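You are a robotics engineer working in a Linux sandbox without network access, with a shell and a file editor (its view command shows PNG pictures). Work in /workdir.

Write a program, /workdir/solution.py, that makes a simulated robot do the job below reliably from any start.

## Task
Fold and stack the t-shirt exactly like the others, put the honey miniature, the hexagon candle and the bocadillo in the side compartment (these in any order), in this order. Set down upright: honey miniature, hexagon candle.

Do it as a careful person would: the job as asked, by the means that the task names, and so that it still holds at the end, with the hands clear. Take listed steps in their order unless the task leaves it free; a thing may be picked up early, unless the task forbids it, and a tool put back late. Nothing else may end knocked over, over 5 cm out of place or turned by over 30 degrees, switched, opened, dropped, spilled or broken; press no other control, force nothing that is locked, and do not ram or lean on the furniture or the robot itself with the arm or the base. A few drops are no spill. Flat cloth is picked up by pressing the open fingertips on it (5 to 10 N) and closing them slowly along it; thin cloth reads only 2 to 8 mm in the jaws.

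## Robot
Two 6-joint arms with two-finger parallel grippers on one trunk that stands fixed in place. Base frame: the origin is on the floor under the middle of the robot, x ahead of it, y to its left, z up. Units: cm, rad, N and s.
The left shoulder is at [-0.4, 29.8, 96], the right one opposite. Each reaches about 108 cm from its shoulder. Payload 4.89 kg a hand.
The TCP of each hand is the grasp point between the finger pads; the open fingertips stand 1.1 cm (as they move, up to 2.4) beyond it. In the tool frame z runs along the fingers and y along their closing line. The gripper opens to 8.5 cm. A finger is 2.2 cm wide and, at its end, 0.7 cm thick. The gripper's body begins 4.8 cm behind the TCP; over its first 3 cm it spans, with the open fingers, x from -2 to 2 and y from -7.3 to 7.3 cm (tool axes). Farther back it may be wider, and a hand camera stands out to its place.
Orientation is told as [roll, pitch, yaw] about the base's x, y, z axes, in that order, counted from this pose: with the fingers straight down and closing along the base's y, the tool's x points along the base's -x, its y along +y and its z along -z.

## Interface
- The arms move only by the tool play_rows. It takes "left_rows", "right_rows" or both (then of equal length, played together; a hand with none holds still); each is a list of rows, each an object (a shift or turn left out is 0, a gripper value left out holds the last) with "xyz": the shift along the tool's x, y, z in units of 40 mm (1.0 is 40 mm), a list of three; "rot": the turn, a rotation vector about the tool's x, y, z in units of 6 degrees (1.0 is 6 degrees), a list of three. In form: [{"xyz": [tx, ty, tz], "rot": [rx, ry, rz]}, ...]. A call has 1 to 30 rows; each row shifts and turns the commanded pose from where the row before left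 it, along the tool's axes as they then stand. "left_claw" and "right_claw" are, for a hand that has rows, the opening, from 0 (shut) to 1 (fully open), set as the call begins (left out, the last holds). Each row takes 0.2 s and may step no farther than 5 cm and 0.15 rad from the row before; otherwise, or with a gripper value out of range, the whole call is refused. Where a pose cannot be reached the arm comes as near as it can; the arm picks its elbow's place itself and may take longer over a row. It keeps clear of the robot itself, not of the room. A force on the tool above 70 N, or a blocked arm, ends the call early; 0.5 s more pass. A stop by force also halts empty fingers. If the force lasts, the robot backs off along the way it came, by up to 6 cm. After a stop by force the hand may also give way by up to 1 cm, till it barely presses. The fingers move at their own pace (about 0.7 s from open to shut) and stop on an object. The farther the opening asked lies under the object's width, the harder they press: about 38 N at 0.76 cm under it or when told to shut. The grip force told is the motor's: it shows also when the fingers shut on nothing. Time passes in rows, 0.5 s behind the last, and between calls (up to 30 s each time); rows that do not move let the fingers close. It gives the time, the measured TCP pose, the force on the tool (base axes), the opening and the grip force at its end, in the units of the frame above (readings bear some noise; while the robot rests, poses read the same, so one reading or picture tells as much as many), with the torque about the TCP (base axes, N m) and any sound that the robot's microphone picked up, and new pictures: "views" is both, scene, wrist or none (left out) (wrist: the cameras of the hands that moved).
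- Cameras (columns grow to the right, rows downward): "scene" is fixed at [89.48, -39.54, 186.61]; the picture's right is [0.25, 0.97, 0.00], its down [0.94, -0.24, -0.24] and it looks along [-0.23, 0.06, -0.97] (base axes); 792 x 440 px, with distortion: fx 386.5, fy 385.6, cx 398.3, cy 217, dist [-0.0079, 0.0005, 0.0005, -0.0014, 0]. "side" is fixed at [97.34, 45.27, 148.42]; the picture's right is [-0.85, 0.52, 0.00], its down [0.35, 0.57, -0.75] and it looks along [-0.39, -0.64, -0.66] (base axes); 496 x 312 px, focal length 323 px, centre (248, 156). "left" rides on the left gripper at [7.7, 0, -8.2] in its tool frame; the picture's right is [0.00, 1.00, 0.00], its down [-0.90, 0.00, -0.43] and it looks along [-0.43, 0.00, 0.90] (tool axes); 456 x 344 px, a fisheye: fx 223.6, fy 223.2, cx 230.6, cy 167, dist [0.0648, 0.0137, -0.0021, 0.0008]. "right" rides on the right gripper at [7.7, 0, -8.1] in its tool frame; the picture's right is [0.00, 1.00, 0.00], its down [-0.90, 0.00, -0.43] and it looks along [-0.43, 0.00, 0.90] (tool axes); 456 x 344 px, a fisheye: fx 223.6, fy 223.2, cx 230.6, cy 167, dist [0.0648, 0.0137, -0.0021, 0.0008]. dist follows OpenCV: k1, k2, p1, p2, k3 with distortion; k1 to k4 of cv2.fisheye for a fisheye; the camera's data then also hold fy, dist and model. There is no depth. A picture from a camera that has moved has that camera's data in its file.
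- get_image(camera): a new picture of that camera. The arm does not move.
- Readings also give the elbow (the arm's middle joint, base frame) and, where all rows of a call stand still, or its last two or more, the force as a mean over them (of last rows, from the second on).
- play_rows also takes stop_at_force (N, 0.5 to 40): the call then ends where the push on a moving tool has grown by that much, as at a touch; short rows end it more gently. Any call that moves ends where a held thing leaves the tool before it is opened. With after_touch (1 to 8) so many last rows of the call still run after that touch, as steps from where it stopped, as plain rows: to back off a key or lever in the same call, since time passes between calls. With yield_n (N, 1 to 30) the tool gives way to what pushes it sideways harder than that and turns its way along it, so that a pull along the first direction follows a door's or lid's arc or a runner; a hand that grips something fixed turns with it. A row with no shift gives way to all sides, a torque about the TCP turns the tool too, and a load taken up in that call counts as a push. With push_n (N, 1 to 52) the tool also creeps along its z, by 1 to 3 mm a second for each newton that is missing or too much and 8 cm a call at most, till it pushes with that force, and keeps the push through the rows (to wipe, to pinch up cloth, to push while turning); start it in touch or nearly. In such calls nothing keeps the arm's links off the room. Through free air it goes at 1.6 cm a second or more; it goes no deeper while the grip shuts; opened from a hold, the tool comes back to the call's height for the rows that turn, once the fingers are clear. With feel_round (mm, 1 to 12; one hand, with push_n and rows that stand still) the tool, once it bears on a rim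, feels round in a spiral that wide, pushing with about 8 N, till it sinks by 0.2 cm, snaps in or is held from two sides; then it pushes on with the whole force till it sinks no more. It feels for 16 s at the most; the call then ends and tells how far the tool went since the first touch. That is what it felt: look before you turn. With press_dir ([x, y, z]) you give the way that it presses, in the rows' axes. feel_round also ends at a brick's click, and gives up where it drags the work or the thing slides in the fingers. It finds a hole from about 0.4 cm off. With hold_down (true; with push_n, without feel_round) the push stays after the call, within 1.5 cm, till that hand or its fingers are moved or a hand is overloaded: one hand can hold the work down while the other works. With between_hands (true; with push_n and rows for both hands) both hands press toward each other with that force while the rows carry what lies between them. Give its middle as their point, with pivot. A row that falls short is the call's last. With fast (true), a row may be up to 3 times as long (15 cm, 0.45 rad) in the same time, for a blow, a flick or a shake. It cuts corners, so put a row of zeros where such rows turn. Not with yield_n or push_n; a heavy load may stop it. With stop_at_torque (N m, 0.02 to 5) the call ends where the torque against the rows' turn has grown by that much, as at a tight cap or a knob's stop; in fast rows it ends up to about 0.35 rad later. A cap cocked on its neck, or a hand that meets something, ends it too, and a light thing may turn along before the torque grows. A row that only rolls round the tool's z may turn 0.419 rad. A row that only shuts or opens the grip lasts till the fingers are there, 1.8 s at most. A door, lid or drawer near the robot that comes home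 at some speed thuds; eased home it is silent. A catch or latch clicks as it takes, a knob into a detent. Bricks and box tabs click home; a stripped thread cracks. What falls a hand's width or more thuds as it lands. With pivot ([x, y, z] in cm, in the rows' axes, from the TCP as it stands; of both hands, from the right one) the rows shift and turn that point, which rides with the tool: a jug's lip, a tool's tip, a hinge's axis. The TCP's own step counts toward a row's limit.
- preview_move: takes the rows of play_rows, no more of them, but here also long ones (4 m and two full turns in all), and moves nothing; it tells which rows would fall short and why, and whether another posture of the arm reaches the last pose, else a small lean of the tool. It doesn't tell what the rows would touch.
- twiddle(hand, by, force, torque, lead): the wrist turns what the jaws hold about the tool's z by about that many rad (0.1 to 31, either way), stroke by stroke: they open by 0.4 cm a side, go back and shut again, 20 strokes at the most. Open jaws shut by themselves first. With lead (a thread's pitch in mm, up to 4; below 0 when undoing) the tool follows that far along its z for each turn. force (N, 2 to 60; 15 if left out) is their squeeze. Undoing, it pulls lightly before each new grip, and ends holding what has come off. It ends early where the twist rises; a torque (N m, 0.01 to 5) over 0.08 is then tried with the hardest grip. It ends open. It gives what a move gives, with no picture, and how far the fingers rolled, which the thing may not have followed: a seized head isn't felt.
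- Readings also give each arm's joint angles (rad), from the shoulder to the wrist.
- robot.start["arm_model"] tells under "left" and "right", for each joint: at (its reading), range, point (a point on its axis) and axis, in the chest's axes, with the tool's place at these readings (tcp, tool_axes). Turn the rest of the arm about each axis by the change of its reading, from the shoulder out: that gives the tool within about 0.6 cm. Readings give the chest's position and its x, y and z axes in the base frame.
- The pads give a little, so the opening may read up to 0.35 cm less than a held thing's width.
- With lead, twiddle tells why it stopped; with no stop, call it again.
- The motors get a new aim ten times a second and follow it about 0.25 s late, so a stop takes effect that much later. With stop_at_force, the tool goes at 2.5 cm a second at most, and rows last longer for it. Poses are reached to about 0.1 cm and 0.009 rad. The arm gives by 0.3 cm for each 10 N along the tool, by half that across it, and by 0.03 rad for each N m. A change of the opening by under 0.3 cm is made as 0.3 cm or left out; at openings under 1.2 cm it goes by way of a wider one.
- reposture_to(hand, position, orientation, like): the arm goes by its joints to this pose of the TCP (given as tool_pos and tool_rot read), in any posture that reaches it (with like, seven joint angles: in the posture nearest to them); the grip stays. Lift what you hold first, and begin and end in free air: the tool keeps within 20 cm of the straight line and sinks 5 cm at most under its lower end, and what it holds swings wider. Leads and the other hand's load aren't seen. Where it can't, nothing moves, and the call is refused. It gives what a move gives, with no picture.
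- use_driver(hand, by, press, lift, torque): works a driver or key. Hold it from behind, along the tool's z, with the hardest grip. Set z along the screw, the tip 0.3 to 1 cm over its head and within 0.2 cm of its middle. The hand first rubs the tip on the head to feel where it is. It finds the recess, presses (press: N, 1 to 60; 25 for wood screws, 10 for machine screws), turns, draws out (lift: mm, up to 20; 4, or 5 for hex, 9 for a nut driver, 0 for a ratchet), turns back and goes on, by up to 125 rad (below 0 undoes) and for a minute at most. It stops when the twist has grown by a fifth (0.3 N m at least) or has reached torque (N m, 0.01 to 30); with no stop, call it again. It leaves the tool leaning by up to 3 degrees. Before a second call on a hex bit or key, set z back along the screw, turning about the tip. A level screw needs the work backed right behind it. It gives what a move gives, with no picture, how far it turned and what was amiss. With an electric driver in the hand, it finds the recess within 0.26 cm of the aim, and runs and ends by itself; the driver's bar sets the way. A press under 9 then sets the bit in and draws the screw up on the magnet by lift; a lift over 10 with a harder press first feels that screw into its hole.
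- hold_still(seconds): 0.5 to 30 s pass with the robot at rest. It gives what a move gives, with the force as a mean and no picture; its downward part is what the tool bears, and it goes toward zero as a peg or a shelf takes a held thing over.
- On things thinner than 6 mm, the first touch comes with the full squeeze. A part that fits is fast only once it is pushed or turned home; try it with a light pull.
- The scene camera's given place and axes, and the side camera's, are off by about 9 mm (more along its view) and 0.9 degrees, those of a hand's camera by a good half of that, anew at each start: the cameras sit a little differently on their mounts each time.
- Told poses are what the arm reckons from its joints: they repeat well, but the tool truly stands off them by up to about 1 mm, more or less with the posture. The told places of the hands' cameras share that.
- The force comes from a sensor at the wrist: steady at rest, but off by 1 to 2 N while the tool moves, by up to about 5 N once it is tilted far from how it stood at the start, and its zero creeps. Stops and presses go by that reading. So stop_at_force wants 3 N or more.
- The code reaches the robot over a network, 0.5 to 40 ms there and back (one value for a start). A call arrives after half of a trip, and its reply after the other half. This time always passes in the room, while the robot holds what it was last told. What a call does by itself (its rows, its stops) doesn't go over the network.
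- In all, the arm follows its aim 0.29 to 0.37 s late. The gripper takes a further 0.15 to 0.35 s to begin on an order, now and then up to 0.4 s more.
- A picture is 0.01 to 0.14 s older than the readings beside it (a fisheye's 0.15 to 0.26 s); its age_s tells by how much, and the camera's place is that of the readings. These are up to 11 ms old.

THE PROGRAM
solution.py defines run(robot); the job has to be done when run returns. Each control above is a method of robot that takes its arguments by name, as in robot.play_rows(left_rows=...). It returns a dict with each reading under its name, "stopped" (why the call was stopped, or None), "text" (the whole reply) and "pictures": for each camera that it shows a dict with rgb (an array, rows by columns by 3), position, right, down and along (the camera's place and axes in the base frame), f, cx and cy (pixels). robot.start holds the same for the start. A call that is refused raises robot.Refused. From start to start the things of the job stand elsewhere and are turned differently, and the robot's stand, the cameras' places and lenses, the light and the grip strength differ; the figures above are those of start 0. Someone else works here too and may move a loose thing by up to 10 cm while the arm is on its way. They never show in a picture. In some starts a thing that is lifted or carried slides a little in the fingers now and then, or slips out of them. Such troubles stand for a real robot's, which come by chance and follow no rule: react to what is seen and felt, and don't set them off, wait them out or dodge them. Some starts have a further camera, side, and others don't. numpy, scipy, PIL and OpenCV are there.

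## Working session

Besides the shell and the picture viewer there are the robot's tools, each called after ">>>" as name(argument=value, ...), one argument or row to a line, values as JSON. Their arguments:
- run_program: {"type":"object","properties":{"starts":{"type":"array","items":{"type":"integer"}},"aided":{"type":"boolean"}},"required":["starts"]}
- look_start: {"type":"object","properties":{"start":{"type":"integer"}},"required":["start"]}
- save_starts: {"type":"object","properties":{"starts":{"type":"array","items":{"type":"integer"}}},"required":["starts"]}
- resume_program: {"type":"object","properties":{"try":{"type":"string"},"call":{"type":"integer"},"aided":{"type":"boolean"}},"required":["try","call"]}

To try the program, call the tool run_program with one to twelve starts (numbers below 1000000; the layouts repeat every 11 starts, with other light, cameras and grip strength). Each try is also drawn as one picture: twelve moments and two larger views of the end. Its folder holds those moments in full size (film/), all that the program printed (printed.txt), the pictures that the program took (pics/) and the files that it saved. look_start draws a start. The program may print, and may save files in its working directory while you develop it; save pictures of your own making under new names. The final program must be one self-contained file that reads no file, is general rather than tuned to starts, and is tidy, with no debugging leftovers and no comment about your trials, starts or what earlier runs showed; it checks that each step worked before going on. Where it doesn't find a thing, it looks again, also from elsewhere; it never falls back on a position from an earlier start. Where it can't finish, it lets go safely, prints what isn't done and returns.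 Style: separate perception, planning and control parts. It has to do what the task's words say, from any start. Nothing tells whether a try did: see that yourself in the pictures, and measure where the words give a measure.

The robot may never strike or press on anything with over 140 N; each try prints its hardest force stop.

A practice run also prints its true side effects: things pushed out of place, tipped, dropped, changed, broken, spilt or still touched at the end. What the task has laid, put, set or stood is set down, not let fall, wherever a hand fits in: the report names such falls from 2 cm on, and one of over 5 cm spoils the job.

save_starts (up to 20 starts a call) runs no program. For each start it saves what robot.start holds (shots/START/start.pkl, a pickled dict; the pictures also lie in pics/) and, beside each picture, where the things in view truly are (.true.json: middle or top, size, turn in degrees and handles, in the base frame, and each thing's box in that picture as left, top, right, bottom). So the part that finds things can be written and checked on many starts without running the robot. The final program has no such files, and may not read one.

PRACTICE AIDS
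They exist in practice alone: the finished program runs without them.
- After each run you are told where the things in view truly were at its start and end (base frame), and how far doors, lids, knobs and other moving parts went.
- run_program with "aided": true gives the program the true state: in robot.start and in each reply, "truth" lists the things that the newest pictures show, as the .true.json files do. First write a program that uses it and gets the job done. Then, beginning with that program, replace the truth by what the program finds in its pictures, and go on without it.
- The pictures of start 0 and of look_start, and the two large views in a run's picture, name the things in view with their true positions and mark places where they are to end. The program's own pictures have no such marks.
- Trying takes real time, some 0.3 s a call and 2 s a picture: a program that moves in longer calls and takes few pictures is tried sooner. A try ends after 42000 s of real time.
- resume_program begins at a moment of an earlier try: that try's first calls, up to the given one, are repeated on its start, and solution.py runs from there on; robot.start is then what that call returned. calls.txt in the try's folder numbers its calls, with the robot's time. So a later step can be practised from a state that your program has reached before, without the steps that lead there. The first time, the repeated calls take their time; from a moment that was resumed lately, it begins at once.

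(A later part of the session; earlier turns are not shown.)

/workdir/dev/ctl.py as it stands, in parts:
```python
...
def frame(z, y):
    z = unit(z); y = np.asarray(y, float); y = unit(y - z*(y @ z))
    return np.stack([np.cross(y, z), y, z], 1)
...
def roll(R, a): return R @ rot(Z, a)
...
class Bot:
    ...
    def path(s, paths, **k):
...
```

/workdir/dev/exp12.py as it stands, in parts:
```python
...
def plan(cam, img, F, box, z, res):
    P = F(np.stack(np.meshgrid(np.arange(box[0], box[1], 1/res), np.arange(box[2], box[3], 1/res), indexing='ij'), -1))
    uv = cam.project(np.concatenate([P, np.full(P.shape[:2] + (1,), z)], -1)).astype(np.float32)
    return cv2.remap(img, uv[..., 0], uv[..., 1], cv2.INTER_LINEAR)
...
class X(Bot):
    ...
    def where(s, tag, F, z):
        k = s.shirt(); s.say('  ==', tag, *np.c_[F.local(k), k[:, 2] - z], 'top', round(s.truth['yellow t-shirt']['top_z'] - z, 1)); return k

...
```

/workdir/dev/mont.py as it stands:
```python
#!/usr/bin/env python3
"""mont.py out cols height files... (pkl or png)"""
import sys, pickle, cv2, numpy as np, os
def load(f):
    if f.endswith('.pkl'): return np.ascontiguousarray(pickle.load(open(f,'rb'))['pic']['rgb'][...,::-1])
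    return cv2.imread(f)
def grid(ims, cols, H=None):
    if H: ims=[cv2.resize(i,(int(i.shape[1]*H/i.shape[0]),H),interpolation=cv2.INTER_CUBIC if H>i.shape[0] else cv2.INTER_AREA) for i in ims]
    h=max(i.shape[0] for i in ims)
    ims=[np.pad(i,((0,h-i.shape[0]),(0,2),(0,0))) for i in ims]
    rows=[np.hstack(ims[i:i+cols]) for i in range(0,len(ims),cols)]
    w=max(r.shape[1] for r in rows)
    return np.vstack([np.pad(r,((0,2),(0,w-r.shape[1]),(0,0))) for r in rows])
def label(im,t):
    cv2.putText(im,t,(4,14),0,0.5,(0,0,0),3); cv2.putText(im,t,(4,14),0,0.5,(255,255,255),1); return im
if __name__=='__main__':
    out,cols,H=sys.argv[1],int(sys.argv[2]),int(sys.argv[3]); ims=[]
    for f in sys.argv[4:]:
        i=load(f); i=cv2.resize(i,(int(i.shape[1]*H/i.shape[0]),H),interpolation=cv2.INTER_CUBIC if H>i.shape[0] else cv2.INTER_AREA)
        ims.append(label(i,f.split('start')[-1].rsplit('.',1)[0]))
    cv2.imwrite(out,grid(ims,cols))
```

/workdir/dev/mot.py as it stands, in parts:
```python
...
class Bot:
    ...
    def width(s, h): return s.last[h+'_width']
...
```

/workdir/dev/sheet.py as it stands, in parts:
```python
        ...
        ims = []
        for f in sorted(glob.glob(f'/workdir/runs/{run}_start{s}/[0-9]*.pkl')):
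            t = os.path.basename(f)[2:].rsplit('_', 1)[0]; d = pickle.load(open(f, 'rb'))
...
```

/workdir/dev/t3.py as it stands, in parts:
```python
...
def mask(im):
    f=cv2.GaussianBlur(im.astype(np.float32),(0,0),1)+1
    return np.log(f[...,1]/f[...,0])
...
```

```bash
cd /workdir/dev
mkdir -p src; cat > src/10_head.py <<'E'
"""Fold a t-shirt onto its pile in a gift hamper, then put three gifts into the hamper's side compartment.

The shirt is hung from a sleeve, stretched along its diagonal and dragged out flat, which lays the
shoulders bare. Held by the shoulders it is laid double on the pile, then lifted along one side line
and laid down again so that both sides fold under. The gifts follow one by one.

Parts: geometry, perception, planning, control, and the job itself. Units: cm, rad, N.
A pose is [x, y, z, yaw, lean_x, lean_y] of the shut fingertips; the lean is the way they point.
"""
from collections import namedtuple

import cv2
import numpy as np
from scipy import ndimage
from scipy.optimize import least_squares
from scipy.spatial.transform import Rotation

HANDS = ("left", "right")
OTHER = {"left": "right", "right": "left"}
SIDE = {"left": 1, "right": -1}
ARM_BASE = {"left": np.array([6.0, 42.0, 96.0]), "right": np.array([6.0, -42.0, 96.0])}
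FINGERS_DOWN = np.diag([-1.0, 1.0, -1.0])
TIP = 2.45                                  # shut fingertips beyond the TCP
OPEN = 8.5
CAMERA_MOUNT = np.array([7.7, 0.0, -8.15])  # in the tool frame
UP = np.array([0.0, 0.0, 1.0, 0.0, 0.0, 0.0])

TABLE_Z = 74.5
RIM_Z = TABLE_Z + 3.6
HAMPER_FLOOR_Z = TABLE_Z + 0.6
BOARD_Z = TABLE_Z + 0.8
HAMPER_SIZE = (36.0, 28.0)
DIVIDER_X = 7.9                             # from the hamper's middle toward the side compartment
COMPARTMENT_X = 12.7
PILE_HALF = (9.45, 11.3)
LOGO_Y = -1.5                               # the printed ring, from the middle of a folded shirt
NECK_Y = 44.0                               # shirt frame: the hem lies at y = 0


class Setback(Exception):
    """A step did not work out; the job may take another run at it."""


E
cat > src/20_geometry.py <<'E'
# ======================================================================================
# Geometry
# ======================================================================================

def unit(v):
    v = np.asarray(v, float)
    return v / max(np.linalg.norm(v), 1e-9)


def heading(angle):
    return np.array([np.cos(angle), np.sin(angle)])


def azimuth(v):
    return float(np.arctan2(v[1], v[0]))


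def wrap(angle, period=2 * np.pi):
    return (angle + period / 2) % period - period / 2


def distance(a, b):
    """Distance in plan."""
    return float(np.hypot(a[0] - b[0], a[1] - b[1]))


def shift(xy, z=0.0):
    """A pure shift, to be added to a pose."""
    return np.array([xy[0], xy[1], z, 0.0, 0.0, 0.0])


def rectangle(half_x, half_y):
    return np.array([(-half_x, -half_y), (half_x, -half_y), (half_x, half_y), (-half_x, half_y)])


def along_outline(polygon, spacing):
    """Points along a closed polygon, and the outward normal at each (for a counter-clockwise one)."""
    points, normals = [], []
    for a, b in zip(polygon, np.roll(polygon, -1, 0)):
        count = max(1, int(round(np.linalg.norm(b - a) / spacing)))
        points += [a + (b - a) * (i + 0.5) / count for i in range(count)]
        normals += [unit([b[1] - a[1], a[0] - b[0]])] * count
    return np.array(points), np.array(normals)


def outside(polygon, points):
    """Signed distance of points from a convex polygon, positive outside."""
    points = np.asarray(points, float)
    edges = np.roll(polygon, -1, 0) - polygon
    lengths = np.linalg.norm(edges, axis=1)
    tangents = edges / lengths[:, None]
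    normals = np.c_[tangents[:, 1], -tangents[:, 0]]
    normals *= np.sign(((polygon - polygon.mean(0)) * normals).sum(1))[:, None]
    across = points @ normals.T - (polygon * normals).sum(1)
    along = points @ tangents.T - (polygon * tangents).sum(1)
    gap = np.hypot(across, along - np.clip(along, 0, lengths)).min(-1)
    return np.where(across.max(-1) > 0, gap, -gap)


def convex_hull(points, tolerance=0.0):
    hull = cv2.convexHull(np.asarray(points, np.float32))
    return cv2.approxPolyDP(hull, max(tolerance, 1e-3), True)[:, 0].astype(float)


class Frame:
    """A place and heading in plan. For a shirt lying face up, y runs from hem to collar."""

    def __init__(self, origin, angle):
        self.origin = np.array(origin[:2], float)
        self.angle = float(angle)
        self.x, self.y = heading(angle - np.pi / 2), heading(angle)

    def __call__(self, points):
        return self.origin + np.asarray(points, float) @ np.array([self.x, self.y])

    def local(self, points):
        return (np.asarray(points, float)[..., :2] - self.origin) @ np.array([self.x, self.y]).T

    def moved(self, x=0.0, y=0.0, turn=0.0):
        return Frame(self((x, y)), self.angle + turn)


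BASE_FRAME = Frame((0, 0), np.pi / 2)


def pose(xy, z, yaw, lean=0.0, toward=None):
    return np.r_[xy[0], xy[1], z, yaw, lean * heading(yaw if toward is None else toward)]


def tool_axes(p):
    return (Rotation.from_rotvec([p[5], -p[4], 0]) * Rotation.from_euler("z", p[3])).as_matrix() @ FINGERS_DOWN


def tcp_of(p):
    axes = tool_axes(p)
    return p[:3] - axes[:, 2] * TIP, axes


def pose_of(position, roll_pitch_yaw, near_yaw):
    axes = Rotation.from_euler("xyz", roll_pitch_yaw).as_matrix() @ FINGERS_DOWN
    z = axes[:, 2]
    lean = unit(z[:2]) * np.arccos(np.clip(-z[2], -1, 1))
    upright = Rotation.from_rotvec([-lean[1], lean[0], 0]).as_matrix() @ axes @ FINGERS_DOWN
    return np.r_[position + z * TIP, near_yaw + wrap(azimuth(upright[:, 0]) - near_yaw), lean]


def finger_retreat(width):
    """How far the fingertips draw back as they open to this width."""
    return 1.35 * (width / OPEN) ** 2.4


def top_edge(x):
    """Height of a flat shirt's upper outline (collar, shoulder, sleeve) over its hem."""
    return np.interp(np.abs(x), [0, 2.5, 5.1, 7, 10, 15, 20, 24.5],
                     [43.2, 43.25, NECK_Y, 42.6, 41.3, 39.1, 35.4, 31.5])


E
cat > src/30_camera.py <<'E'
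# ======================================================================================
# Perception
# ======================================================================================

class Camera:
    """One picture with its camera model. `error` is the mount's turn and shift in the camera's own axes."""

    def __init__(self, picture, error=None):
        self.picture = picture
        self.rgb = picture["rgb"]
        self.axes = np.array([picture["right"], picture["down"], picture["along"]], float)
        self.position = np.array(picture["position"], float)
        if error is not None:
            self.position = self.position + error[3:] @ self.axes
            self.axes = Rotation.from_rotvec(error[:3]).as_matrix() @ self.axes
        self.focal = np.array([picture["f"], picture.get("fy", picture["f"])], float)
        self.centre = np.array([picture["cx"], picture["cy"]], float)
        self.fisheye = picture.get("model") == "fisheye"
        self.dist = np.array(picture.get("dist", [0] * 5), float)

    def _bend(self, angle):
        return angle * np.polyval(np.r_[self.dist[3::-1], 1], angle * angle)

    def project(self, points):
        q = (np.asarray(points, float) - self.position) @ self.axes.T
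        if self.fisheye:
            radius = np.hypot(q[..., 0], q[..., 1]) + 1e-9
            flat = q[..., :2] * (self._bend(np.minimum(np.arctan2(radius, q[..., 2]), 1.6)) / radius)[..., None]
        else:
            x, y = np.moveaxis(q[..., :2] / np.maximum(q[..., 2:], 1e-3), -1, 0)
            k1, k2, p1, p2, k3 = self.dist
            r2 = np.minimum(x * x + y * y, 4)
            gain = 1 + r2 * (k1 + r2 * (k2 + r2 * k3))
            flat = np.stack([x * gain + 2 * p1 * x * y + p2 * (r2 + 2 * x * x),
                             y * gain + p1 * (r2 + 2 * y * y) + 2 * p2 * x * y], -1)
        return flat * self.focal + self.centre

    def rays(self, pixels):
        """Unit view directions through pixels of a hand's (fisheye) camera."""
        flat = (np.asarray(pixels, float) - self.centre) / self.focal
        radius = np.linalg.norm(flat, axis=-1, keepdims=True) + 1e-9
        angles = np.linspace(0, 1.6, 400)
        angle = np.interp(radius, self._bend(angles), angles)
        return np.concatenate([flat / radius * np.sin(angle), np.cos(angle)], -1) @ self.axes

    def colours(self):
        """Log colour: differences between its channels hardly change with light and shade."""
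        return np.log(cv2.GaussianBlur(self.rgb.astype(np.float32), (0, 0), 0.7) + 12)


class PlanView:
    """A picture redrawn as a map of the level plane at height z, over a box in a frame."""

    def __init__(self, camera, frame, box, z, cell):
        self.frame, self.cell, self.corner = frame, cell, np.array([box[0], box[2]], float)
        self.grid = np.stack(np.meshgrid(np.arange(box[0], box[1], cell), np.arange(box[2], box[3], cell),
                                         indexing="ij"), -1)
        pixels = camera.project(np.dstack([frame(self.grid), np.full(self.grid.shape[:2], z)])).astype(np.float32)
        rows, columns = camera.rgb.shape[:2]
        self.seen = ((pixels >= 1) & (pixels <= (columns - 2, rows - 2))).all(-1)
        colours = cv2.remap(camera.colours(), pixels[..., 0], pixels[..., 1], cv2.INTER_LINEAR,
                            borderMode=cv2.BORDER_REPLICATE)
        red, green, blue = np.moveaxis(colours, -1, 0)
        self.yellowness = np.where(self.seen, 2 * green - red - blue, 0)
        self.warmth = np.where(self.seen, red - blue, 0)
        self.greenness = np.where(self.seen, green - red, -0.3)
        self.brightness = (red + green) / 2

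    def sample(self, field, points):
        index = np.moveaxis((np.asarray(points) - self.corner) / self.cell, -1, 0)
        return ndimage.map_coordinates(field, index, order=1, mode="nearest")

    def blur(self, field, sigma):
        return cv2.GaussianBlur(field.astype(np.float32), (0, 0), sigma / self.cell)

    def disc(self, radius):
        size = 2 * int(round(radius / self.cell)) + 1
        return cv2.getStructuringElement(cv2.MORPH_ELLIPSE, (size, size))

    def opened(self, mask, radius):
        return cv2.morphologyEx(mask.astype(np.uint8), cv2.MORPH_OPEN, self.disc(radius)) > 0

    def closed(self, mask, radius):
        return cv2.morphologyEx(mask.astype(np.uint8), cv2.MORPH_CLOSE, self.disc(radius)) > 0

    def blobs(self, mask, least_area):
        """Connected parts of a mask, the largest first."""
        labels, count = ndimage.label(mask)
        areas = np.bincount(labels.ravel(), minlength=count + 1)[1:] * self.cell ** 2
        return [labels == i + 1 for i in np.argsort(-areas) if areas[i] >= least_area]

    def signed_distance(self, mask):
        return (ndimage.distance_transform_edt(~mask) - ndimage.distance_transform_edt(mask)) * self.cell


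E
cat > build.py <<'E'
#!/usr/bin/env python3
import glob
src=''.join(open(f).read() for f in sorted(glob.glob('/workdir/dev/src/*.py'))).rstrip()+'\n'
open('/workdir/dev/main.py','w').write(src)
E
cat > data.py <<'E'
import glob, pickle, os, re, cv2, numpy as np
from mont import grid, label
np.set_printoptions(precision=2, suppress=True, linewidth=200)
S13=(44,45,134,47,48,49,50,51,52,53,54,145)
def load(run,s,tag):
    return [pickle.load(open(f,'rb')) for f in sorted(glob.glob(f'/workdir/runs/{run}_start{s}/[0-9]*.pkl')) if re.fullmatch(tag,re.sub(r'^\d+','',os.path.basename(f)[:-4]))]
def truth(ds,name):
    for d in ds:
        for t in d.get('truth') or []:
            if t['name']==name and not (name.startswith('folded') and t['centre'][2]<77): return t
def show(f,lo,hi): return cv2.applyColorMap(np.clip((f.T[::-1]-lo)/(hi-lo)*255,0,255).astype(np.uint8),cv2.COLORMAP_TURBO)
def rgbplan(cam,frame,box,z,cell):
    g=np.stack(np.meshgrid(np.arange(box[0],box[1],cell),np.arange(box[2],box[3],cell),indexing='ij'),-1)
    uv=cam.project(np.dstack([frame(g),np.full(g.shape[:2],z)])).astype(np.float32)
    im=np.ascontiguousarray(cv2.remap(cam.rgb,uv[...,0],uv[...,1],cv2.INTER_CUBIC).transpose(1,0,2)[::-1,:,::-1])
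    px=lambda p: np.round(np.stack([(frame.local(p)[...,0]-box[0])/cell, g.shape[1]-1-(frame.local(p)[...,1]-box[2])/cell],-1)).astype(np.int32)
    return im,px
def save(ims,cols,name='a'): cv2.imwrite(f'/workdir/v/{name}.png',grid(ims,cols))
E
python build.py; cat > t21.py <<'E'
from main import *; from data import *
ims=[]
for s in (44,134,52,47):
    for d in load('013',s,'survey.*'):
        v=PlanView(Camera(d['pic']),Frame((0,0),0),(-95,110,10,150),TABLE_Z,.7); ims+= [show(v.yellowness,-.7,.8)]
    for d in load('013',s,'survey.*'):
        v=PlanView(Camera(d['pic']),Frame((0,0),0),(-95,110,10,150),TABLE_Z,.7); ims+= [show(v.warmth,-.2,1.8)]
save(ims,6)
E
python t21.py
```

```text
(no output)
```

View /workdir/v/a.png

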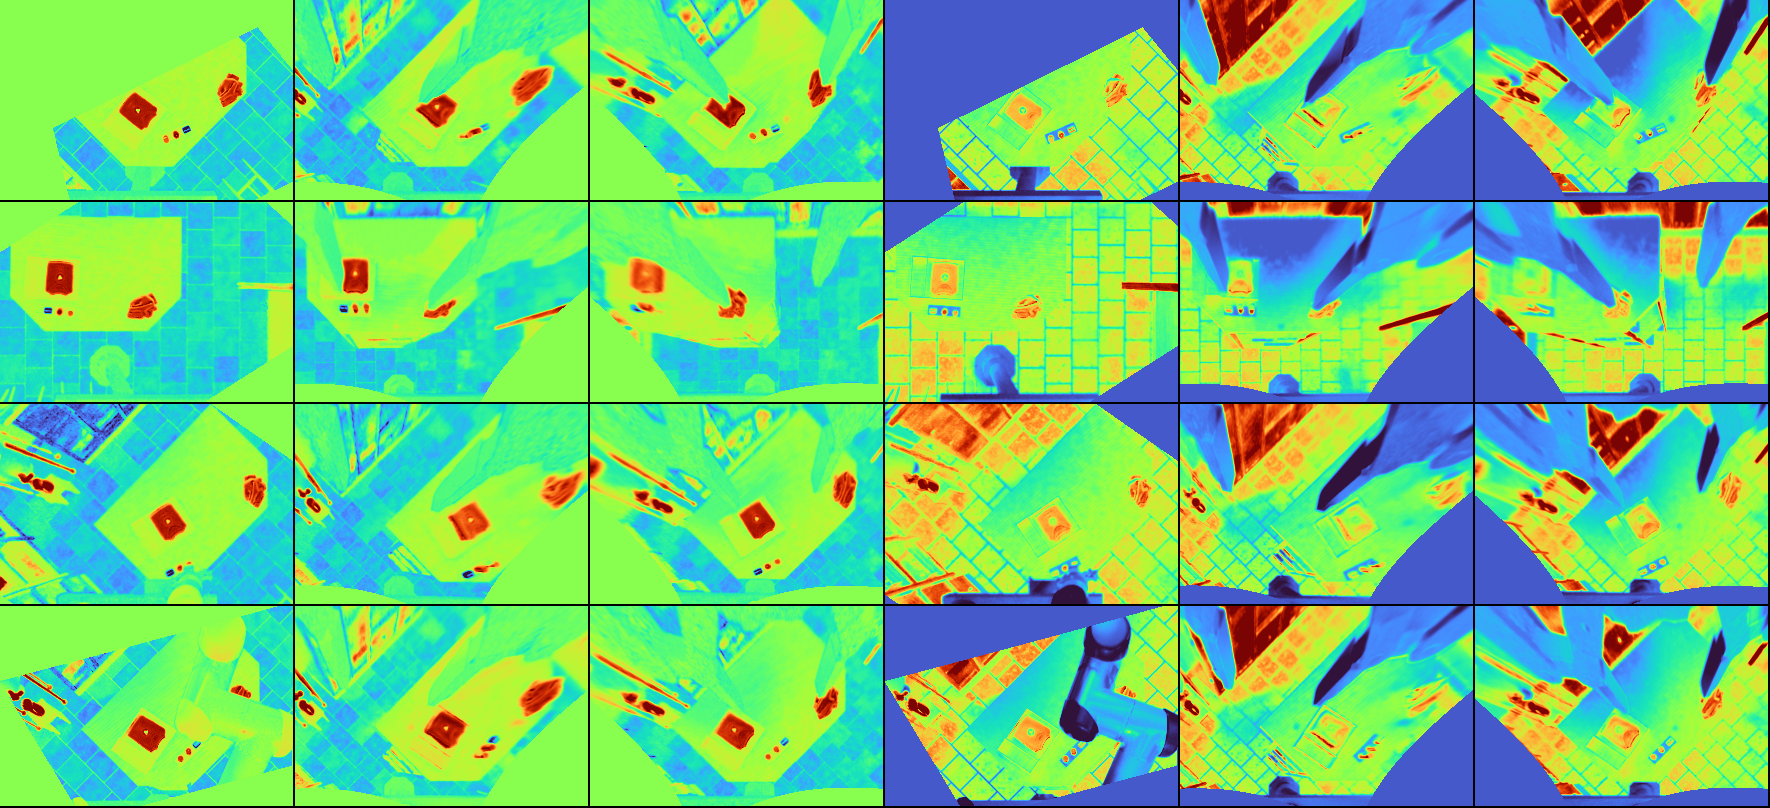

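```bash
cd /workdir/dev; cat > src/40_layout.py <<'E'
ROOM_BOX = (15, 155, -125, 115)
CLOTH_YELLOW = 0.4                          # yellowness: cloth about 0.7, wood 0.1, floor tiles -0.3


def best_placement(cost, start, spans, steps, rounds=3):
    """Grid search of cost(rows of [x, y, turn]) round a start, finer with each round."""
    best, spans, steps = np.array(start, float), np.array(spans, float), np.array(steps, float)
    for _ in range(rounds):
        ranges = [np.arange(-round(span / step), round(span / step) + 1) * step for span, step in zip(spans, steps)]
        trials = best + np.stack(np.meshgrid(*ranges), -1).reshape(-1, 3)
        costs = cost(trials)
        best = trials[costs.argmin()]
        spans, steps = steps * (spans > 0), steps / 3
    return best, float(costs.min())


def placed(points, placements):
    """Template points under each of the placements [x, y, turn]."""
    cos, sin = np.cos(placements[:, 2:]), np.sin(placements[:, 2:])
    return np.stack([placements[:, :1] + cos * points[:, 0] - sin * points[:, 1],
                     placements[:, 1:2] + sin * points[:, 0] + cos * points[:, 1]], -1)


def cloth_mask(view):
    """Where the view shows shirt cloth; the threshold settles midway between cloth and surroundings."""
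    values, level = view.yellowness[view.seen], CLOTH_YELLOW
    for _ in range(4):
        if min((values > level).sum(), (values <= level).sum()) < 20:
            break
        level = np.clip((np.median(values[values > level]) + np.percentile(values[values <= level], 70)) / 2, 0.3, 0.5)
    return ndimage.binary_fill_holes(view.yellowness > level)


def find_logo(view, cloth):
    """Middle of the green ring printed on the chest (in the view's frame), or None."""
    inner = ndimage.distance_transform_edt(cloth) * view.cell > 2.0
    if not inner.any():
        return None
    green = view.greenness - np.median(view.greenness[inner])
    response = np.where(inner, view.blur(np.clip(green, 0, None) * cloth, 1.5), 0)
    if response.max() < 0.055:
        return None
    centre = view.grid.reshape(-1, 2)[response.argmax()]
    for _ in range(4):
        near = np.linalg.norm(view.grid - centre, axis=-1) < 3.6
        weight = np.clip(green - 0.05, 0, 0.5 * np.percentile(green[near], 95)) * near
        centre = (view.grid * weight[..., None]).sum((0, 1)) / max(weight.sum(), 1e-9)
    return centre


def spot_pile(cameras):
    """Rough place of the pile: the most rectangular patch of cloth that has a logo in its middle."""
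    found = []
    for camera in cameras:
        view = PlanView(camera, BASE_FRAME, ROOM_BOX, TABLE_Z + 4, 0.4)
        for blob in view.blobs(view.opened(ndimage.binary_fill_holes(view.yellowness > CLOTH_YELLOW), 1), 280):
            centre, sides, _ = cv2.minAreaRect(view.grid[blob].astype(np.float32))
            misfit = np.abs(np.sort(sides) - 2 * np.array(PILE_HALF)).sum()
            gaps = 1 - blob.sum() * view.cell ** 2 / np.prod(sides)
            logo = find_logo(view, blob) if misfit < 9 and gaps < 0.25 else None
            if logo is not None and distance(logo, centre) < 4.5:
                found.append((misfit + 30 * gaps, tuple(logo)))
    return np.array(min(found)[1]) if found else None


def logo_point(camera, near, z):
    """Where a picture shows the logo of the cloth near a place, taken to lie at height z; or None."""
    view = PlanView(camera, Frame(near, np.pi / 2), (-12, 12, -12, 12), z, 0.15)
    centre = find_logo(view, ndimage.binary_fill_holes(view.yellowness > CLOTH_YELLOW))
    return None if centre is None else np.r_[view.frame(centre), z]


def calibrate(pictures, near):
    """Mount error of a hand's camera, and the true place of the pile's logo, from several pictures of it."""
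    sightings = []
    for picture in pictures:
        camera = Camera(picture)
        point = logo_point(camera, near, near[2])
        if point is not None:
            sightings.append((picture, camera.project(point)))
    if len(sightings) < 4:
        return None

    def residuals(x):
        misses = [(Camera(picture, x[:6]).project(x[6:]) - pixel) / 0.4 for picture, pixel in sightings]
        return np.concatenate(misses + [x[:3] / 0.007, x[3:6] / 0.4, [(x[8] - near[2]) / 0.5]])

    fit = least_squares(residuals, np.r_[np.zeros(6), near], loss="soft_l1", f_scale=2, x_scale=[0.01] * 3 + [1] * 6)
    return fit.x[:6], fit.x[6:]


def folded_outline():
    half_x, half_y = PILE_HALF
    right = [(half_x - 0.8, -half_y), (half_x, -half_y + 1.5), (half_x, 8.0), (5.1, 10.8), (2.5, 10.1)]
    return np.array(right + [(-x, y) for x, y in right[::-1]])


def fit_pile(camera, logo):
    """Frame of the pile's top shirt, whose logo is known in space; and the misfit of its outline."""
    view = PlanView(camera, Frame(logo, np.pi / 2), (-20, 20, -20, 20), logo[2] - 0.4, 0.2)
    gap = view.signed_distance(view.opened(cloth_mask(view), 0.6))
    outline = along_outline(folded_outline(), 0.8)[0] - (0, LOGO_Y)

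    def cost(placements):
        return np.minimum(np.abs(view.sample(gap, placed(outline, placements))), 1.5).mean(1)

    turn = best_placement(cost, (0, 0, 0), (0, 0, np.pi), (1, 1, 0.03), 1)[0]
    best, misfit = best_placement(cost, turn, (0.4, 0.4, 0.06), (0.2, 0.2, 0.02))
    return Frame(logo, np.pi / 2 + best[2]).moved(y=-LOGO_Y), misfit


def fit_hamper(camera, guesses, reach=3.0, turn=0.12):
    """Frame of the hamper (x toward the side compartment) by its light rim and divider; and their contrast."""
    half_x, half_y = np.array(HAMPER_SIZE) / 2 - 0.4
    across = np.arange(-half_y + 1, half_y, 0.7)
    rim = np.vstack([along_outline(rectangle(half_x, half_y), 0.7)[0], np.c_[np.full_like(across, DIVIDER_X), across]])
    fits = []
    for guess in guesses:
        extent = 24 + reach
        view = PlanView(camera, guess, (-extent, extent, -extent, extent), RIM_Z, 0.15)
        ridge = np.clip(view.blur(view.brightness, 0.25) - view.blur(view.brightness, 0.8), -0.08, 0.08) * view.seen
        best, cost = best_placement(lambda p: -view.sample(ridge, placed(rim, p)).mean(1),
                                    (0, 0, 0), (reach, reach, turn), (0.45, 0.45, 0.03))
        fits.append((guess.moved(*best), -cost))
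    return max(fits, key=lambda fit: fit[1])


def find_table(cameras, inside):
    """Outline of the table top: wood in some picture, and in none a gap through which the floor shows."""
    wood = floor = False
    for camera in cameras:
        view = PlanView(camera, BASE_FRAME, ROOM_BOX, TABLE_Z, 0.7)
        steep = np.linalg.norm(view.grid - camera.position[:2], axis=-1) < 1.7 * (camera.position[2] - TABLE_Z)
        telling = steep & (view.warmth > 0.4)
        wood = wood | telling & (view.yellowness > -0.04)
        floor = floor | view.opened(telling & (view.yellowness < -0.15), 0.7)
    top = ndimage.binary_fill_holes(wood & ~view.closed(floor, 2))
    for blob in view.blobs(view.opened(top, 5), 1500):
        if view.sample(blob.astype(float), np.array([inside[:2]]))[0] > 0.5:
            return convex_hull(view.grid[blob], 1.0)
    return None


E
python build.py; cat > t22.py <<'E'
from main import *; from data import *; import time
LAY=pickle.load(open('layouts.pkl','rb')); ims=[]; CAL={}
for s in S13:
    sv=load('013',s,'survey.*'); al=load('013',s,'.*'); t=truth(al,'folded yellow t-shirt'); t0=time.time()
    each=[spot_pile([Camera(d['pic'])]) for d in sv]; p=spot_pile([Camera(d['pic']) for d in sv]); t1=time.time()
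    cal=load('013',s,'(pile|cal).*'); err,logo=calibrate([d['pic'] for d in cal],np.r_[p,79.3]); CAL[s]=err; t2=time.time()
    cam=Camera(cal[0]['pic'],err); T,mis=fit_pile(cam,logo); H,con=fit_hamper(cam,[T.moved(4.7),T.moved(-4.7,0,np.pi)]); con2=fit_hamper(cam,[T.moved(-4.7,0,np.pi)])[1]; t3=time.time()
    th=truth(al,'gift hamper'); tc=truth(al,'side compartment')
    print(s,[e is not None for e in each],'rough',p-logo[:2],'err',err[:3]*57.3,err[3:],'z %.2f'%logo[2],'pile',T.local(np.array(t['centre'])) if t else None,t and round(wrap(np.degrees(T.angle)-t['yaw']-90,180),1),'%.2f'%mis,'ham',th and H.local(np.array(th['centre'])),H.local(np.array(tc['top'])),round(wrap(np.degrees(H.angle)-tc['yaw']-90,180),1),'%.3f %.3f'%(con,con2),'t %.1f %.1f %.1f'%(t1-t0,t2-t1,t3-t2))
    tab=find_table([Camera(d['pic']) for d in sv+cal],logo); im,px=rgbplan(Camera(sv[0]['pic']),Frame((0,0),0),(-95,125,10,150),74.5,.5)
    cv2.polylines(im,[px(LAY[s%11]['table'])],True,(255,0,0),1); cv2.polylines(im,[px(tab)],True,(0,255,0),1); cv2.polylines(im,[px(H(rectangle(18,14))),px(T(folded_outline()))],True,(0,255,255),1); ims.append(label(im,str(s)))
save(ims,4); pickle.dump(CAL,open('cal13.pkl','wb'))
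E
python t22.py
```

```text
44 [True, False, False] rough [-1.16 -1.24] err [  0.51   3.79 -16.84] [ 0.15 -1.1  -2.62] z 78.65 pile [0.32 1.47] 2.6 1.25 ham [-13.47  -0.35] [-26.21  -0.77] -2.2 0.011 0.011 t 0.4 0.1 0.1
45 [True, False, True] rough [ 0.44 -0.6 ] err [ 0.42 -0.53 -0.33] [ 0.54 -0.14 -0.5 ] z 78.71 pile [ 0.33 -0.43] 1.2 0.50 ham [-0.03 -0.24] [12.74 -0.16] 0.3 0.078 0.054 t 0.4 0.1 0.1
134 [True, False, False] rough [-0.37  0.78] err [ 0.47  0.14 -0.52] [0.32 0.47 0.11] z 79.10 pile [ 0.22 -0.63] -2.3 0.54 ham [-0.08 -0.14] [12.75 -0.07] -0.3 0.079 0.053 t 0.4 0.1 0.1
47 [True, False, True] rough [-0.35 -1.72] err [-0.47  0.3   1.01] [ 1.11  0.48 -0.46] z 77.49 pile [ 0.02 -0.21] 1.8 0.42 ham [-0.05 -0.27] [12.68 -0.43] 1.3 0.053 0.029 t 0.4 0.1 0.1
48 [True, False, True] rough [-1.99 -1.17] err [ 0.1  -0.64  0.01] [ 0.12 -0.22 -0.44] z 78.84 pile [ 0.19 -0.47] -0.3 0.43 ham [-0.15  0.04] [12.61  0.17] -0.3 0.077 0.056 t 0.4 0.1 0.1
49 [True, False, True] rough [0.57 0.92] err [-0.11  0.11 -0.35] [-0.64 -0.57 -0.57] z 78.91 pile [ 0.31 -0.52] 1.3 0.48 ham [-0.05 -0.13] [12.76 -0.03] -0.4 0.078 0.055 t 0.4 0.1 0.1
50 [True, True, True] rough [-2.26 -0.27] err [ 0.29 -0.56 -0.01] [-0.24  0.53  0.09] z 79.13 pile [ 0.21 -0.44] 2.6 0.51 ham [-0.07  0.13] [12.72  0.23] -0.6 0.079 0.056 t 0.4 0.1 0.1
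51 [True, False, True] rough [ 2.78 -0.44] err [ 0.3  -0.26  0.04] [ 0.27  0.05 -0.19] z 78.99 pile [ 0.24 -0.32] -0.7 0.51 ham [-0.25  0.13] [12.65  0.32] -1.1 0.079 0.056 t 0.4 0.1 0.1
52 [True, True, True] rough [-0.26 -1.6 ] err [1.02 0.42 0.05] [ 0.61 -0.64 -1.13] z 78.61 pile [ 0.27 -0.51] 0.1 0.57 ham [ 0.3  -0.15] [13.14 -0.01] -1.1 0.065 0.044 t 0.4 0.1 0.1
53 [True, True, False] rough [3.24 0.66] err [ 1.25 -3.01  1.45] [-3.03  0.12  1.22] z 82.32 pile [-1.42 -0.47] 6.7 0.97 ham [0.72 0.48] [13.49 -0.23] 2.9 0.058 0.037 t 0.4 0.1 0.1
54 [True, False, False] rough [1.18 0.93] err [ 0.51 -0.    0.01] [-0.01  0.25 -0.72] z 78.69 pile [ 0.23 -0.64] -2.5 0.56 ham [-0.06 -0.29] [12.83 -0.21] -1.0 0.074 0.049 t 0.3 0.1 0.1
145 [True, True, False] rough [ 1.01 -2.05] err [-0.03 -0.28  0.17] [ 0.03 -0.22 -0.67] z 79.23 pile [ 0.27 -0.49] -2.8 0.55 ham [-0.03  0.1 ] [12.8   0.21] -0.5 0.079 0.053 t 0.3 0.1 0.1
```

View /workdir/v/a.png

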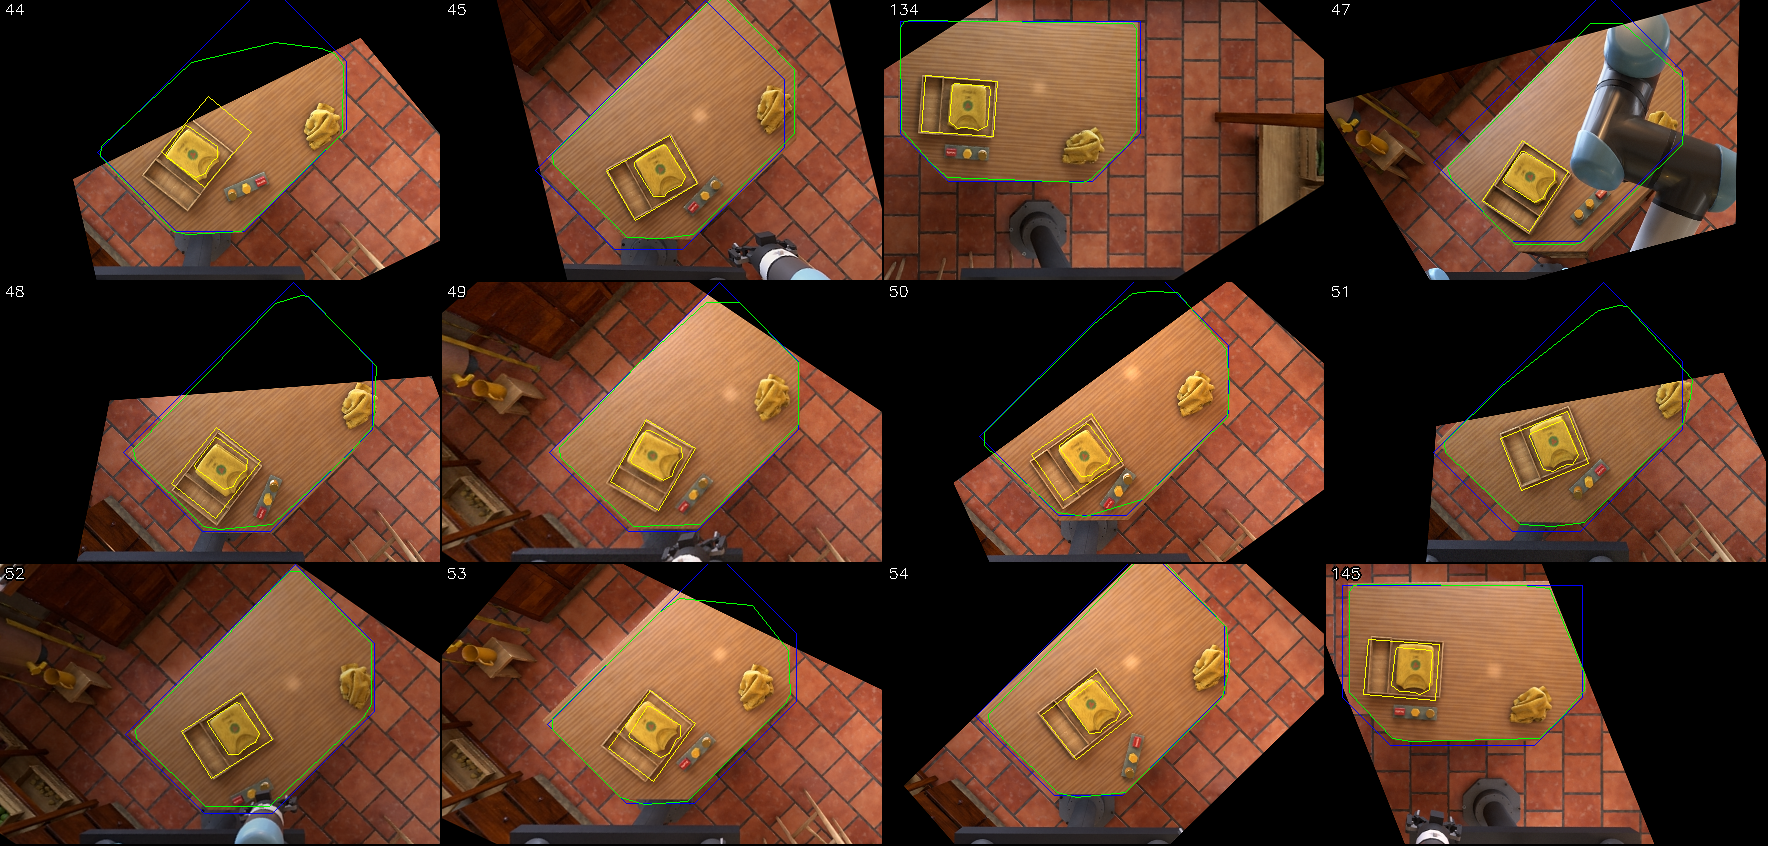

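```bash
cd /workdir/dev; cat > t23.py <<'E'
from main import *; from data import *; import time
ims=[]
for s in (44,47,53,52,49):
    al=load('013',s,'.*'); t=truth(al,'folded yellow t-shirt'); c=np.r_[t['centre'][:2],79.3]; out=[]
    for d in load('013',s,'(pile|cal).*'):
        cam=Camera(d['pic']); p=logo_point(cam,c,79.3); out.append(p[:2]-c[:2] if p is not None else None)
        im,px=rgbplan(cam,Frame(c,np.pi/2),(-12,12,-12,12),79.3,.1)
        if p is not None: cv2.circle(im,tuple(px(p)),3,(255,0,0),-1)
        ims.append(label(im,f"{s} z{cam.position[2]:.0f} age {d['pic'].get('age_s')}"))
    print(s,*out)
save(ims,6)
E
python t23.py; grep -n "" ../runs/013_start44/calls.txt | cut -c1-160 | sed -n 1,24p
```

```text
44 [-2.18  5.83] [-1.87  4.87] [1.4  0.61] [0.3  0.38] None [ 2.25 10.03]
47 [ 0.41 -0.04] [1.03 0.31] [1.29 1.32] [ 1.21 -0.69] [-0.37  0.49] [0.68 9.47]
53 [-0.2  0.7] [-2.42  5.16] [1.48 0.46] [-2.01  5.98] [0.36 1.56] [1.23 1.02]
52 [ 0.78 -0.06] [0.74 0.18] None [ 1.48 -0.58] [3.43 8.59] [0.52 0.53]
49 [0.87 1.68] [-0.33  0.97] [0.08 9.39] [1.02 1.26] [1.47 9.63] [ 0.86 -0.24]
1:1 3.0 s play_rows
2:2 4.6 s play_rows
3:3 4.7 s get_image
4:4 4.7 s get_image
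5:5 4.7 s get_image
6:6 6.1 s play_rows
7:7 8.7 s play_rows
8:8 10.3 s play_rows
9:9 10.3 s get_image
10:10 12.2 s play_rows
11:11 12.9 s play_rows
12:12 13.0 s get_image
13:13 14.6 s play_rows
14:14 15.4 s play_rows
15:15 15.4 s get_image
16:16 17.8 s play_rows
17:17 18.6 s play_rows
18:18 18.6 s get_image
19:19 20.6 s play_rows
20:20 21.4 s play_rows
21:21 21.4 s get_image
22:22 23.1 s play_rows
23:23 23.9 s play_rows
24:24 23.9 s get_image
```

View /workdir/v/a.png

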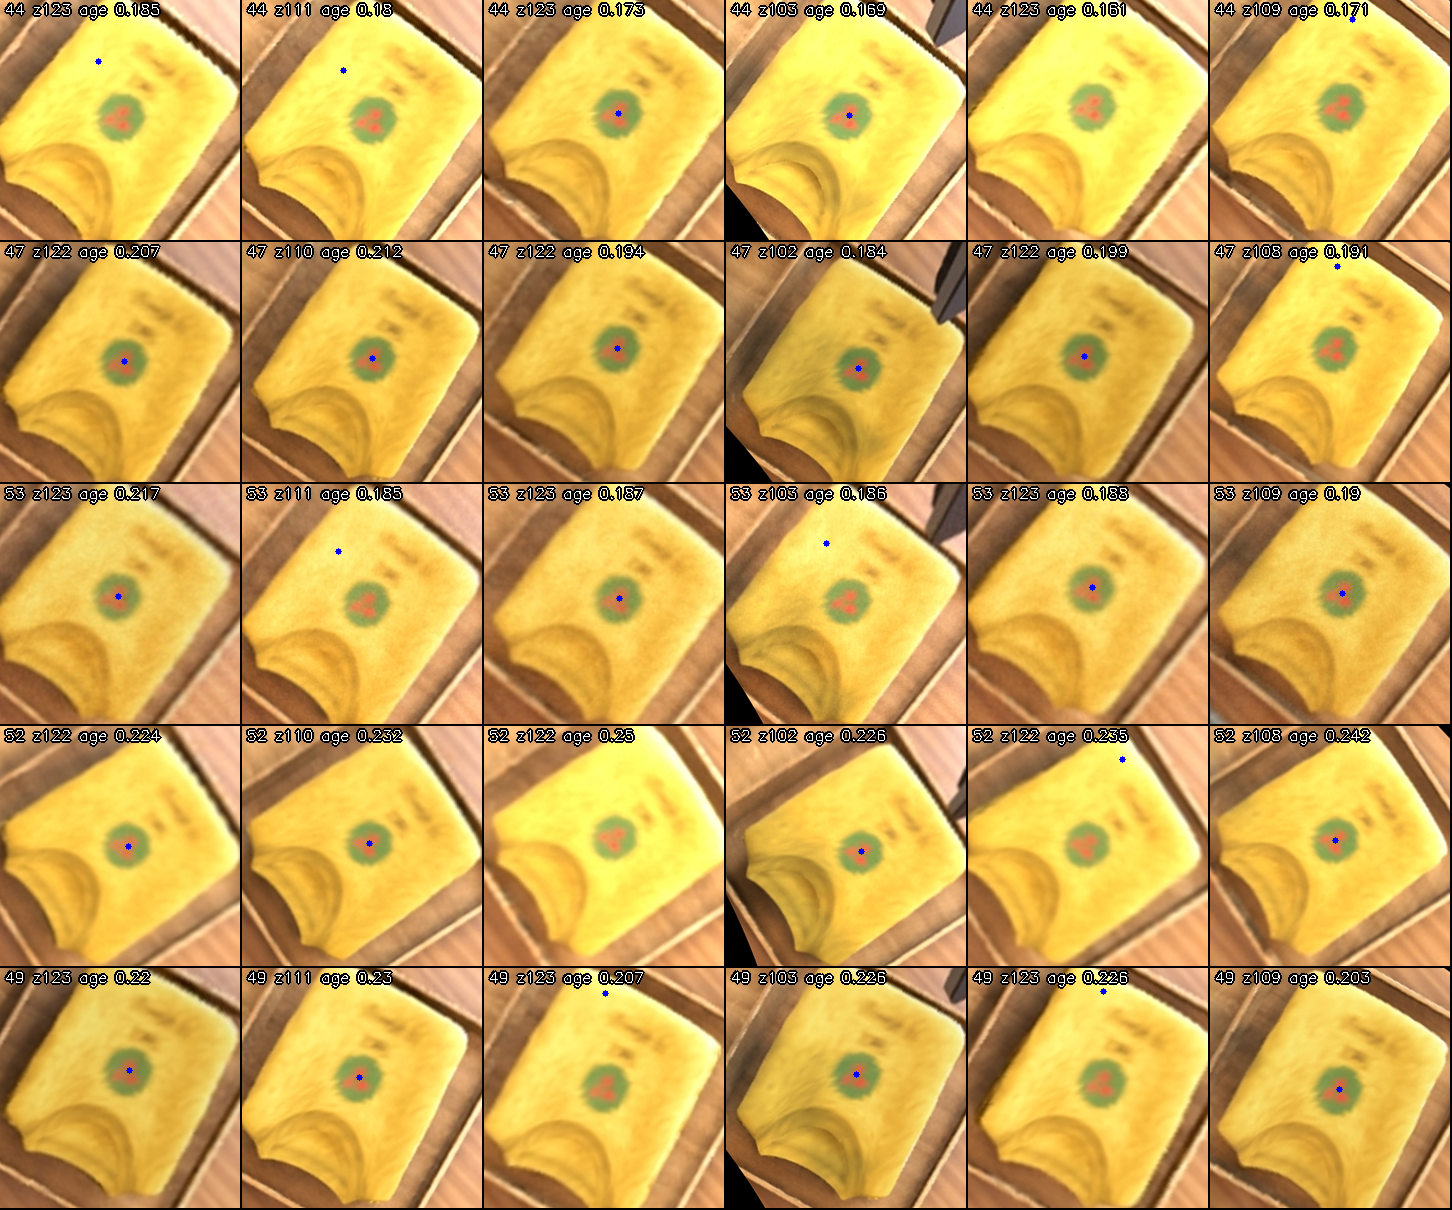

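```bash
cd /workdir/dev; python - <<'E'
import re
s=open('src/40_layout.py').read()
a=s.index('def find_logo'); b=s.index('def spot_pile')
s=s[:a]+'''def find_logo(view, cloth):
    """Middle of the round green print on the chest (in the view's frame), or None."""
    inner = ndimage.distance_transform_edt(cloth) * view.cell > 2.0
    if not inner.any():
        return None

    def drop(field):
        return view.blur(field * cloth, 3) / np.maximum(view.blur(cloth, 3), 1e-3) - field

    darker = drop(view.brightness)
    ring = np.clip(np.minimum(darker, drop(view.warmth)), 0, 0.25) * cloth
    response = np.where(inner, view.blur(ring, 1.6), 0)
    if response.max() < 0.045:
        return None
    disc = np.clip(np.minimum(darker, drop(view.warmth + view.greenness)) - 0.03, 0, 0.1)
    centre = view.grid.reshape(-1, 2)[response.argmax()]
    for _ in range(4):
        weight = disc * (np.linalg.norm(view.grid - centre, axis=-1) < 3.1)
        if weight.any():
            centre = np.average(view.grid.reshape(-1, 2), 0, weight.ravel())
    return centre


'''+s[b:]
open('src/40_layout.py','w').write(s)
E
python build.py; python t22.py; cat > t24.py <<'E'
from main import *; from data import *; import time
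CAL=pickle.load(open('cal13.pkl','rb'))
for s in S13:
    al=load('013',s,'.*'); t=truth(al,'folded yellow t-shirt'); c=np.r_[t['centre'][:2],79.3]
    P=np.array([logo_point(Camera(d['pic'],CAL[s]),c,79.3) for d in load('013',s,'(pile|cal|board|gift).*') if np.linalg.norm(Camera(d['pic']).position[:2]-c[:2])<22])
    print(s,(P-P[:6].mean(0))[:,:2].ravel())
E
python t24.py
```

```text
44 [True, True, False] rough [0.12 0.4 ] err [0.17 0.11 0.41] [0.08 0.51 0.47] z 79.37 pile [ 0.13 -0.67] -2.8 0.58 ham [-0.13 -0.  ] [12.61  0.08] -0.7 0.078 0.057 t 0.4 0.1 0.1
45 [True, True, True] rough [ 0.4  -0.61] err [ 0.43 -0.48 -0.2 ] [ 0.58 -0.15 -0.51] z 78.71 pile [ 0.31 -0.56] 1.3 0.49 ham [-0.   -0.22] [12.77 -0.18] 0.4 0.078 0.054 t 0.4 0.1 0.1
134 [True, True, True] rough [-0.45  0.82] err [ 0.51  0.03 -0.48] [0.25 0.36 0.18] z 78.85 pile [ 0.25 -0.68] 0.6 0.53 ham [-0.09 -0.18] [12.74 -0.16] -0.1 0.079 0.052 t 0.4 0.1 0.1
47 [True, True, True] rough [-0.46 -1.4 ] err [ 0.28 -0.06  0.12] [ 0.57  0.01 -0.78] z 77.98 pile [ 0.31 -0.59] 1.5 0.45 ham [-0.01 -0.32] [12.72 -0.33] 0.6 0.059 0.035 t 0.4 0.1 0.1
48 [True, True, True] rough [-1.99 -1.07] err [ 0.05 -0.41  0.18] [ 0.26 -0.22 -0.4 ] z 78.91 pile [ 0.21 -0.63] 0.6 0.46 ham [-0.13 -0.1 ] [12.63  0.  ] -0.2 0.078 0.056 t 0.4 0.1 0.1
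49 [True, True, True] rough [0.62 0.8 ] err [-0.12  0.06 -0.11] [-0.65 -0.55 -0.53] z 78.96 pile [ 0.33 -0.75] 3.2 0.49 ham [-0.07 -0.12] [12.74 -0.07] -0.2 0.078 0.054 t 0.5 0.1 0.1
50 [True, True, True] rough [-2.22 -0.24] err [ 0.35 -0.56  0.13] [-0.22  0.49  0.06] z 79.11 pile [ 0.17 -0.53] 0.8 0.50 ham [-0.1   0.15] [12.69  0.23] -0.5 0.079 0.056 t 0.5 0.1 0.1
51 [True, False, True] rough [ 2.86 -0.46] err [ 0.35 -0.25  0.17] [ 0.31  0.02 -0.2 ] z 78.99 pile [ 0.21 -0.43] 0.3 0.50 ham [-0.24  0.12] [12.66  0.3 ] -1.0 0.079 0.056 t 0.4 0.1 0.1
52 [True, True, True] rough [-0.31 -1.57] err [ 0.49 -0.51  0.34] [ 0.11 -0.41 -1.35] z 78.29 pile [ 0.23 -0.64] 0.0 0.51 ham [-0.09 -0.39] [12.75 -0.36] -0.6 0.067 0.044 t 0.5 0.1 0.1
53 [True, False, True] rough [1.97 1.66] err [ 0.28  0.08 -0.27] [-0.25  0.39 -0.19] z 78.74 pile [ 0.14 -0.75] 2.1 0.50 ham [-0.32 -0.18] [12.48 -0.25] 0.0 0.077 0.053 t 0.4 0.1 0.1
54 [True, False, False] rough [1.31 1.01] err [ 0.57 -0.17  0.05] [-0.12  0.16 -0.68] z 78.48 pile [ 0.22 -0.91] -2.6 0.54 ham [-0.13 -0.35] [12.76 -0.33] -0.7 0.072 0.048 t 0.3 0.1 0.1
145 [True, True, False] rough [ 0.93 -2.05] err [ 0.06 -0.36  0.25] [-0.01 -0.35 -0.63] z 79.01 pile [ 0.26 -0.54] -2.6 0.53 ham [0.01 0.08] [12.84  0.18] -0.4 0.079 0.053 t 0.4 0.1 0.1
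44 [ 0.02 -0.    0.02  0.02 -0.05 -0.08  0.01  0.05  0.02 -0.03 -0.01  0.03]
45 [-0.18 -0.01 -0.05 -0.16  0.27  0.05  0.01 -0.22 -0.2   0.18  0.15  0.16 -0.18 -0.32]
134 [-0.11  0.07 -0.02 -0.09  0.12 -0.07 -0.04 -0.17 -0.09  0.18  0.15  0.08 -0.17  0.06]
47 [-0.44 -0.06 -0.05 -0.37  0.53  0.14  0.08 -0.46 -0.39  0.29  0.27  0.45]
48 [-0.14 -0.   -0.01 -0.12  0.15  0.04  0.02 -0.14 -0.14  0.1   0.11  0.13]
49 [-0.12 -0.04 -0.04 -0.08  0.17  0.07  0.01 -0.15 -0.11  0.08  0.09  0.12]
50 [-0.03 -0.02 -0.01 -0.06  0.07  0.03  0.02 -0.05 -0.11  0.02  0.06  0.08 -0.1  -0.07]
51 [-0.13 -0.01 -0.03 -0.08  0.13  0.03  0.   -0.12 -0.07  0.09  0.09  0.09]
52 [-0.32  0.02 -0.09 -0.31  0.43  0.04 -0.01 -0.37 -0.31  0.33  0.31  0.28]
53 [-0.19 -0.01 -0.05 -0.1   0.26  0.05  0.01 -0.23 -0.17  0.12  0.14  0.17 -0.19 -0.32]
54 [-0.26  0.   -0.06 -0.21  0.36  0.06  0.01 -0.3  -0.25  0.19  0.21  0.25]
145 [-0.07  0.02 -0.03 -0.09  0.08  0.02 -0.03 -0.12 -0.07  0.13  0.11  0.03 -0.12  0.03]
```

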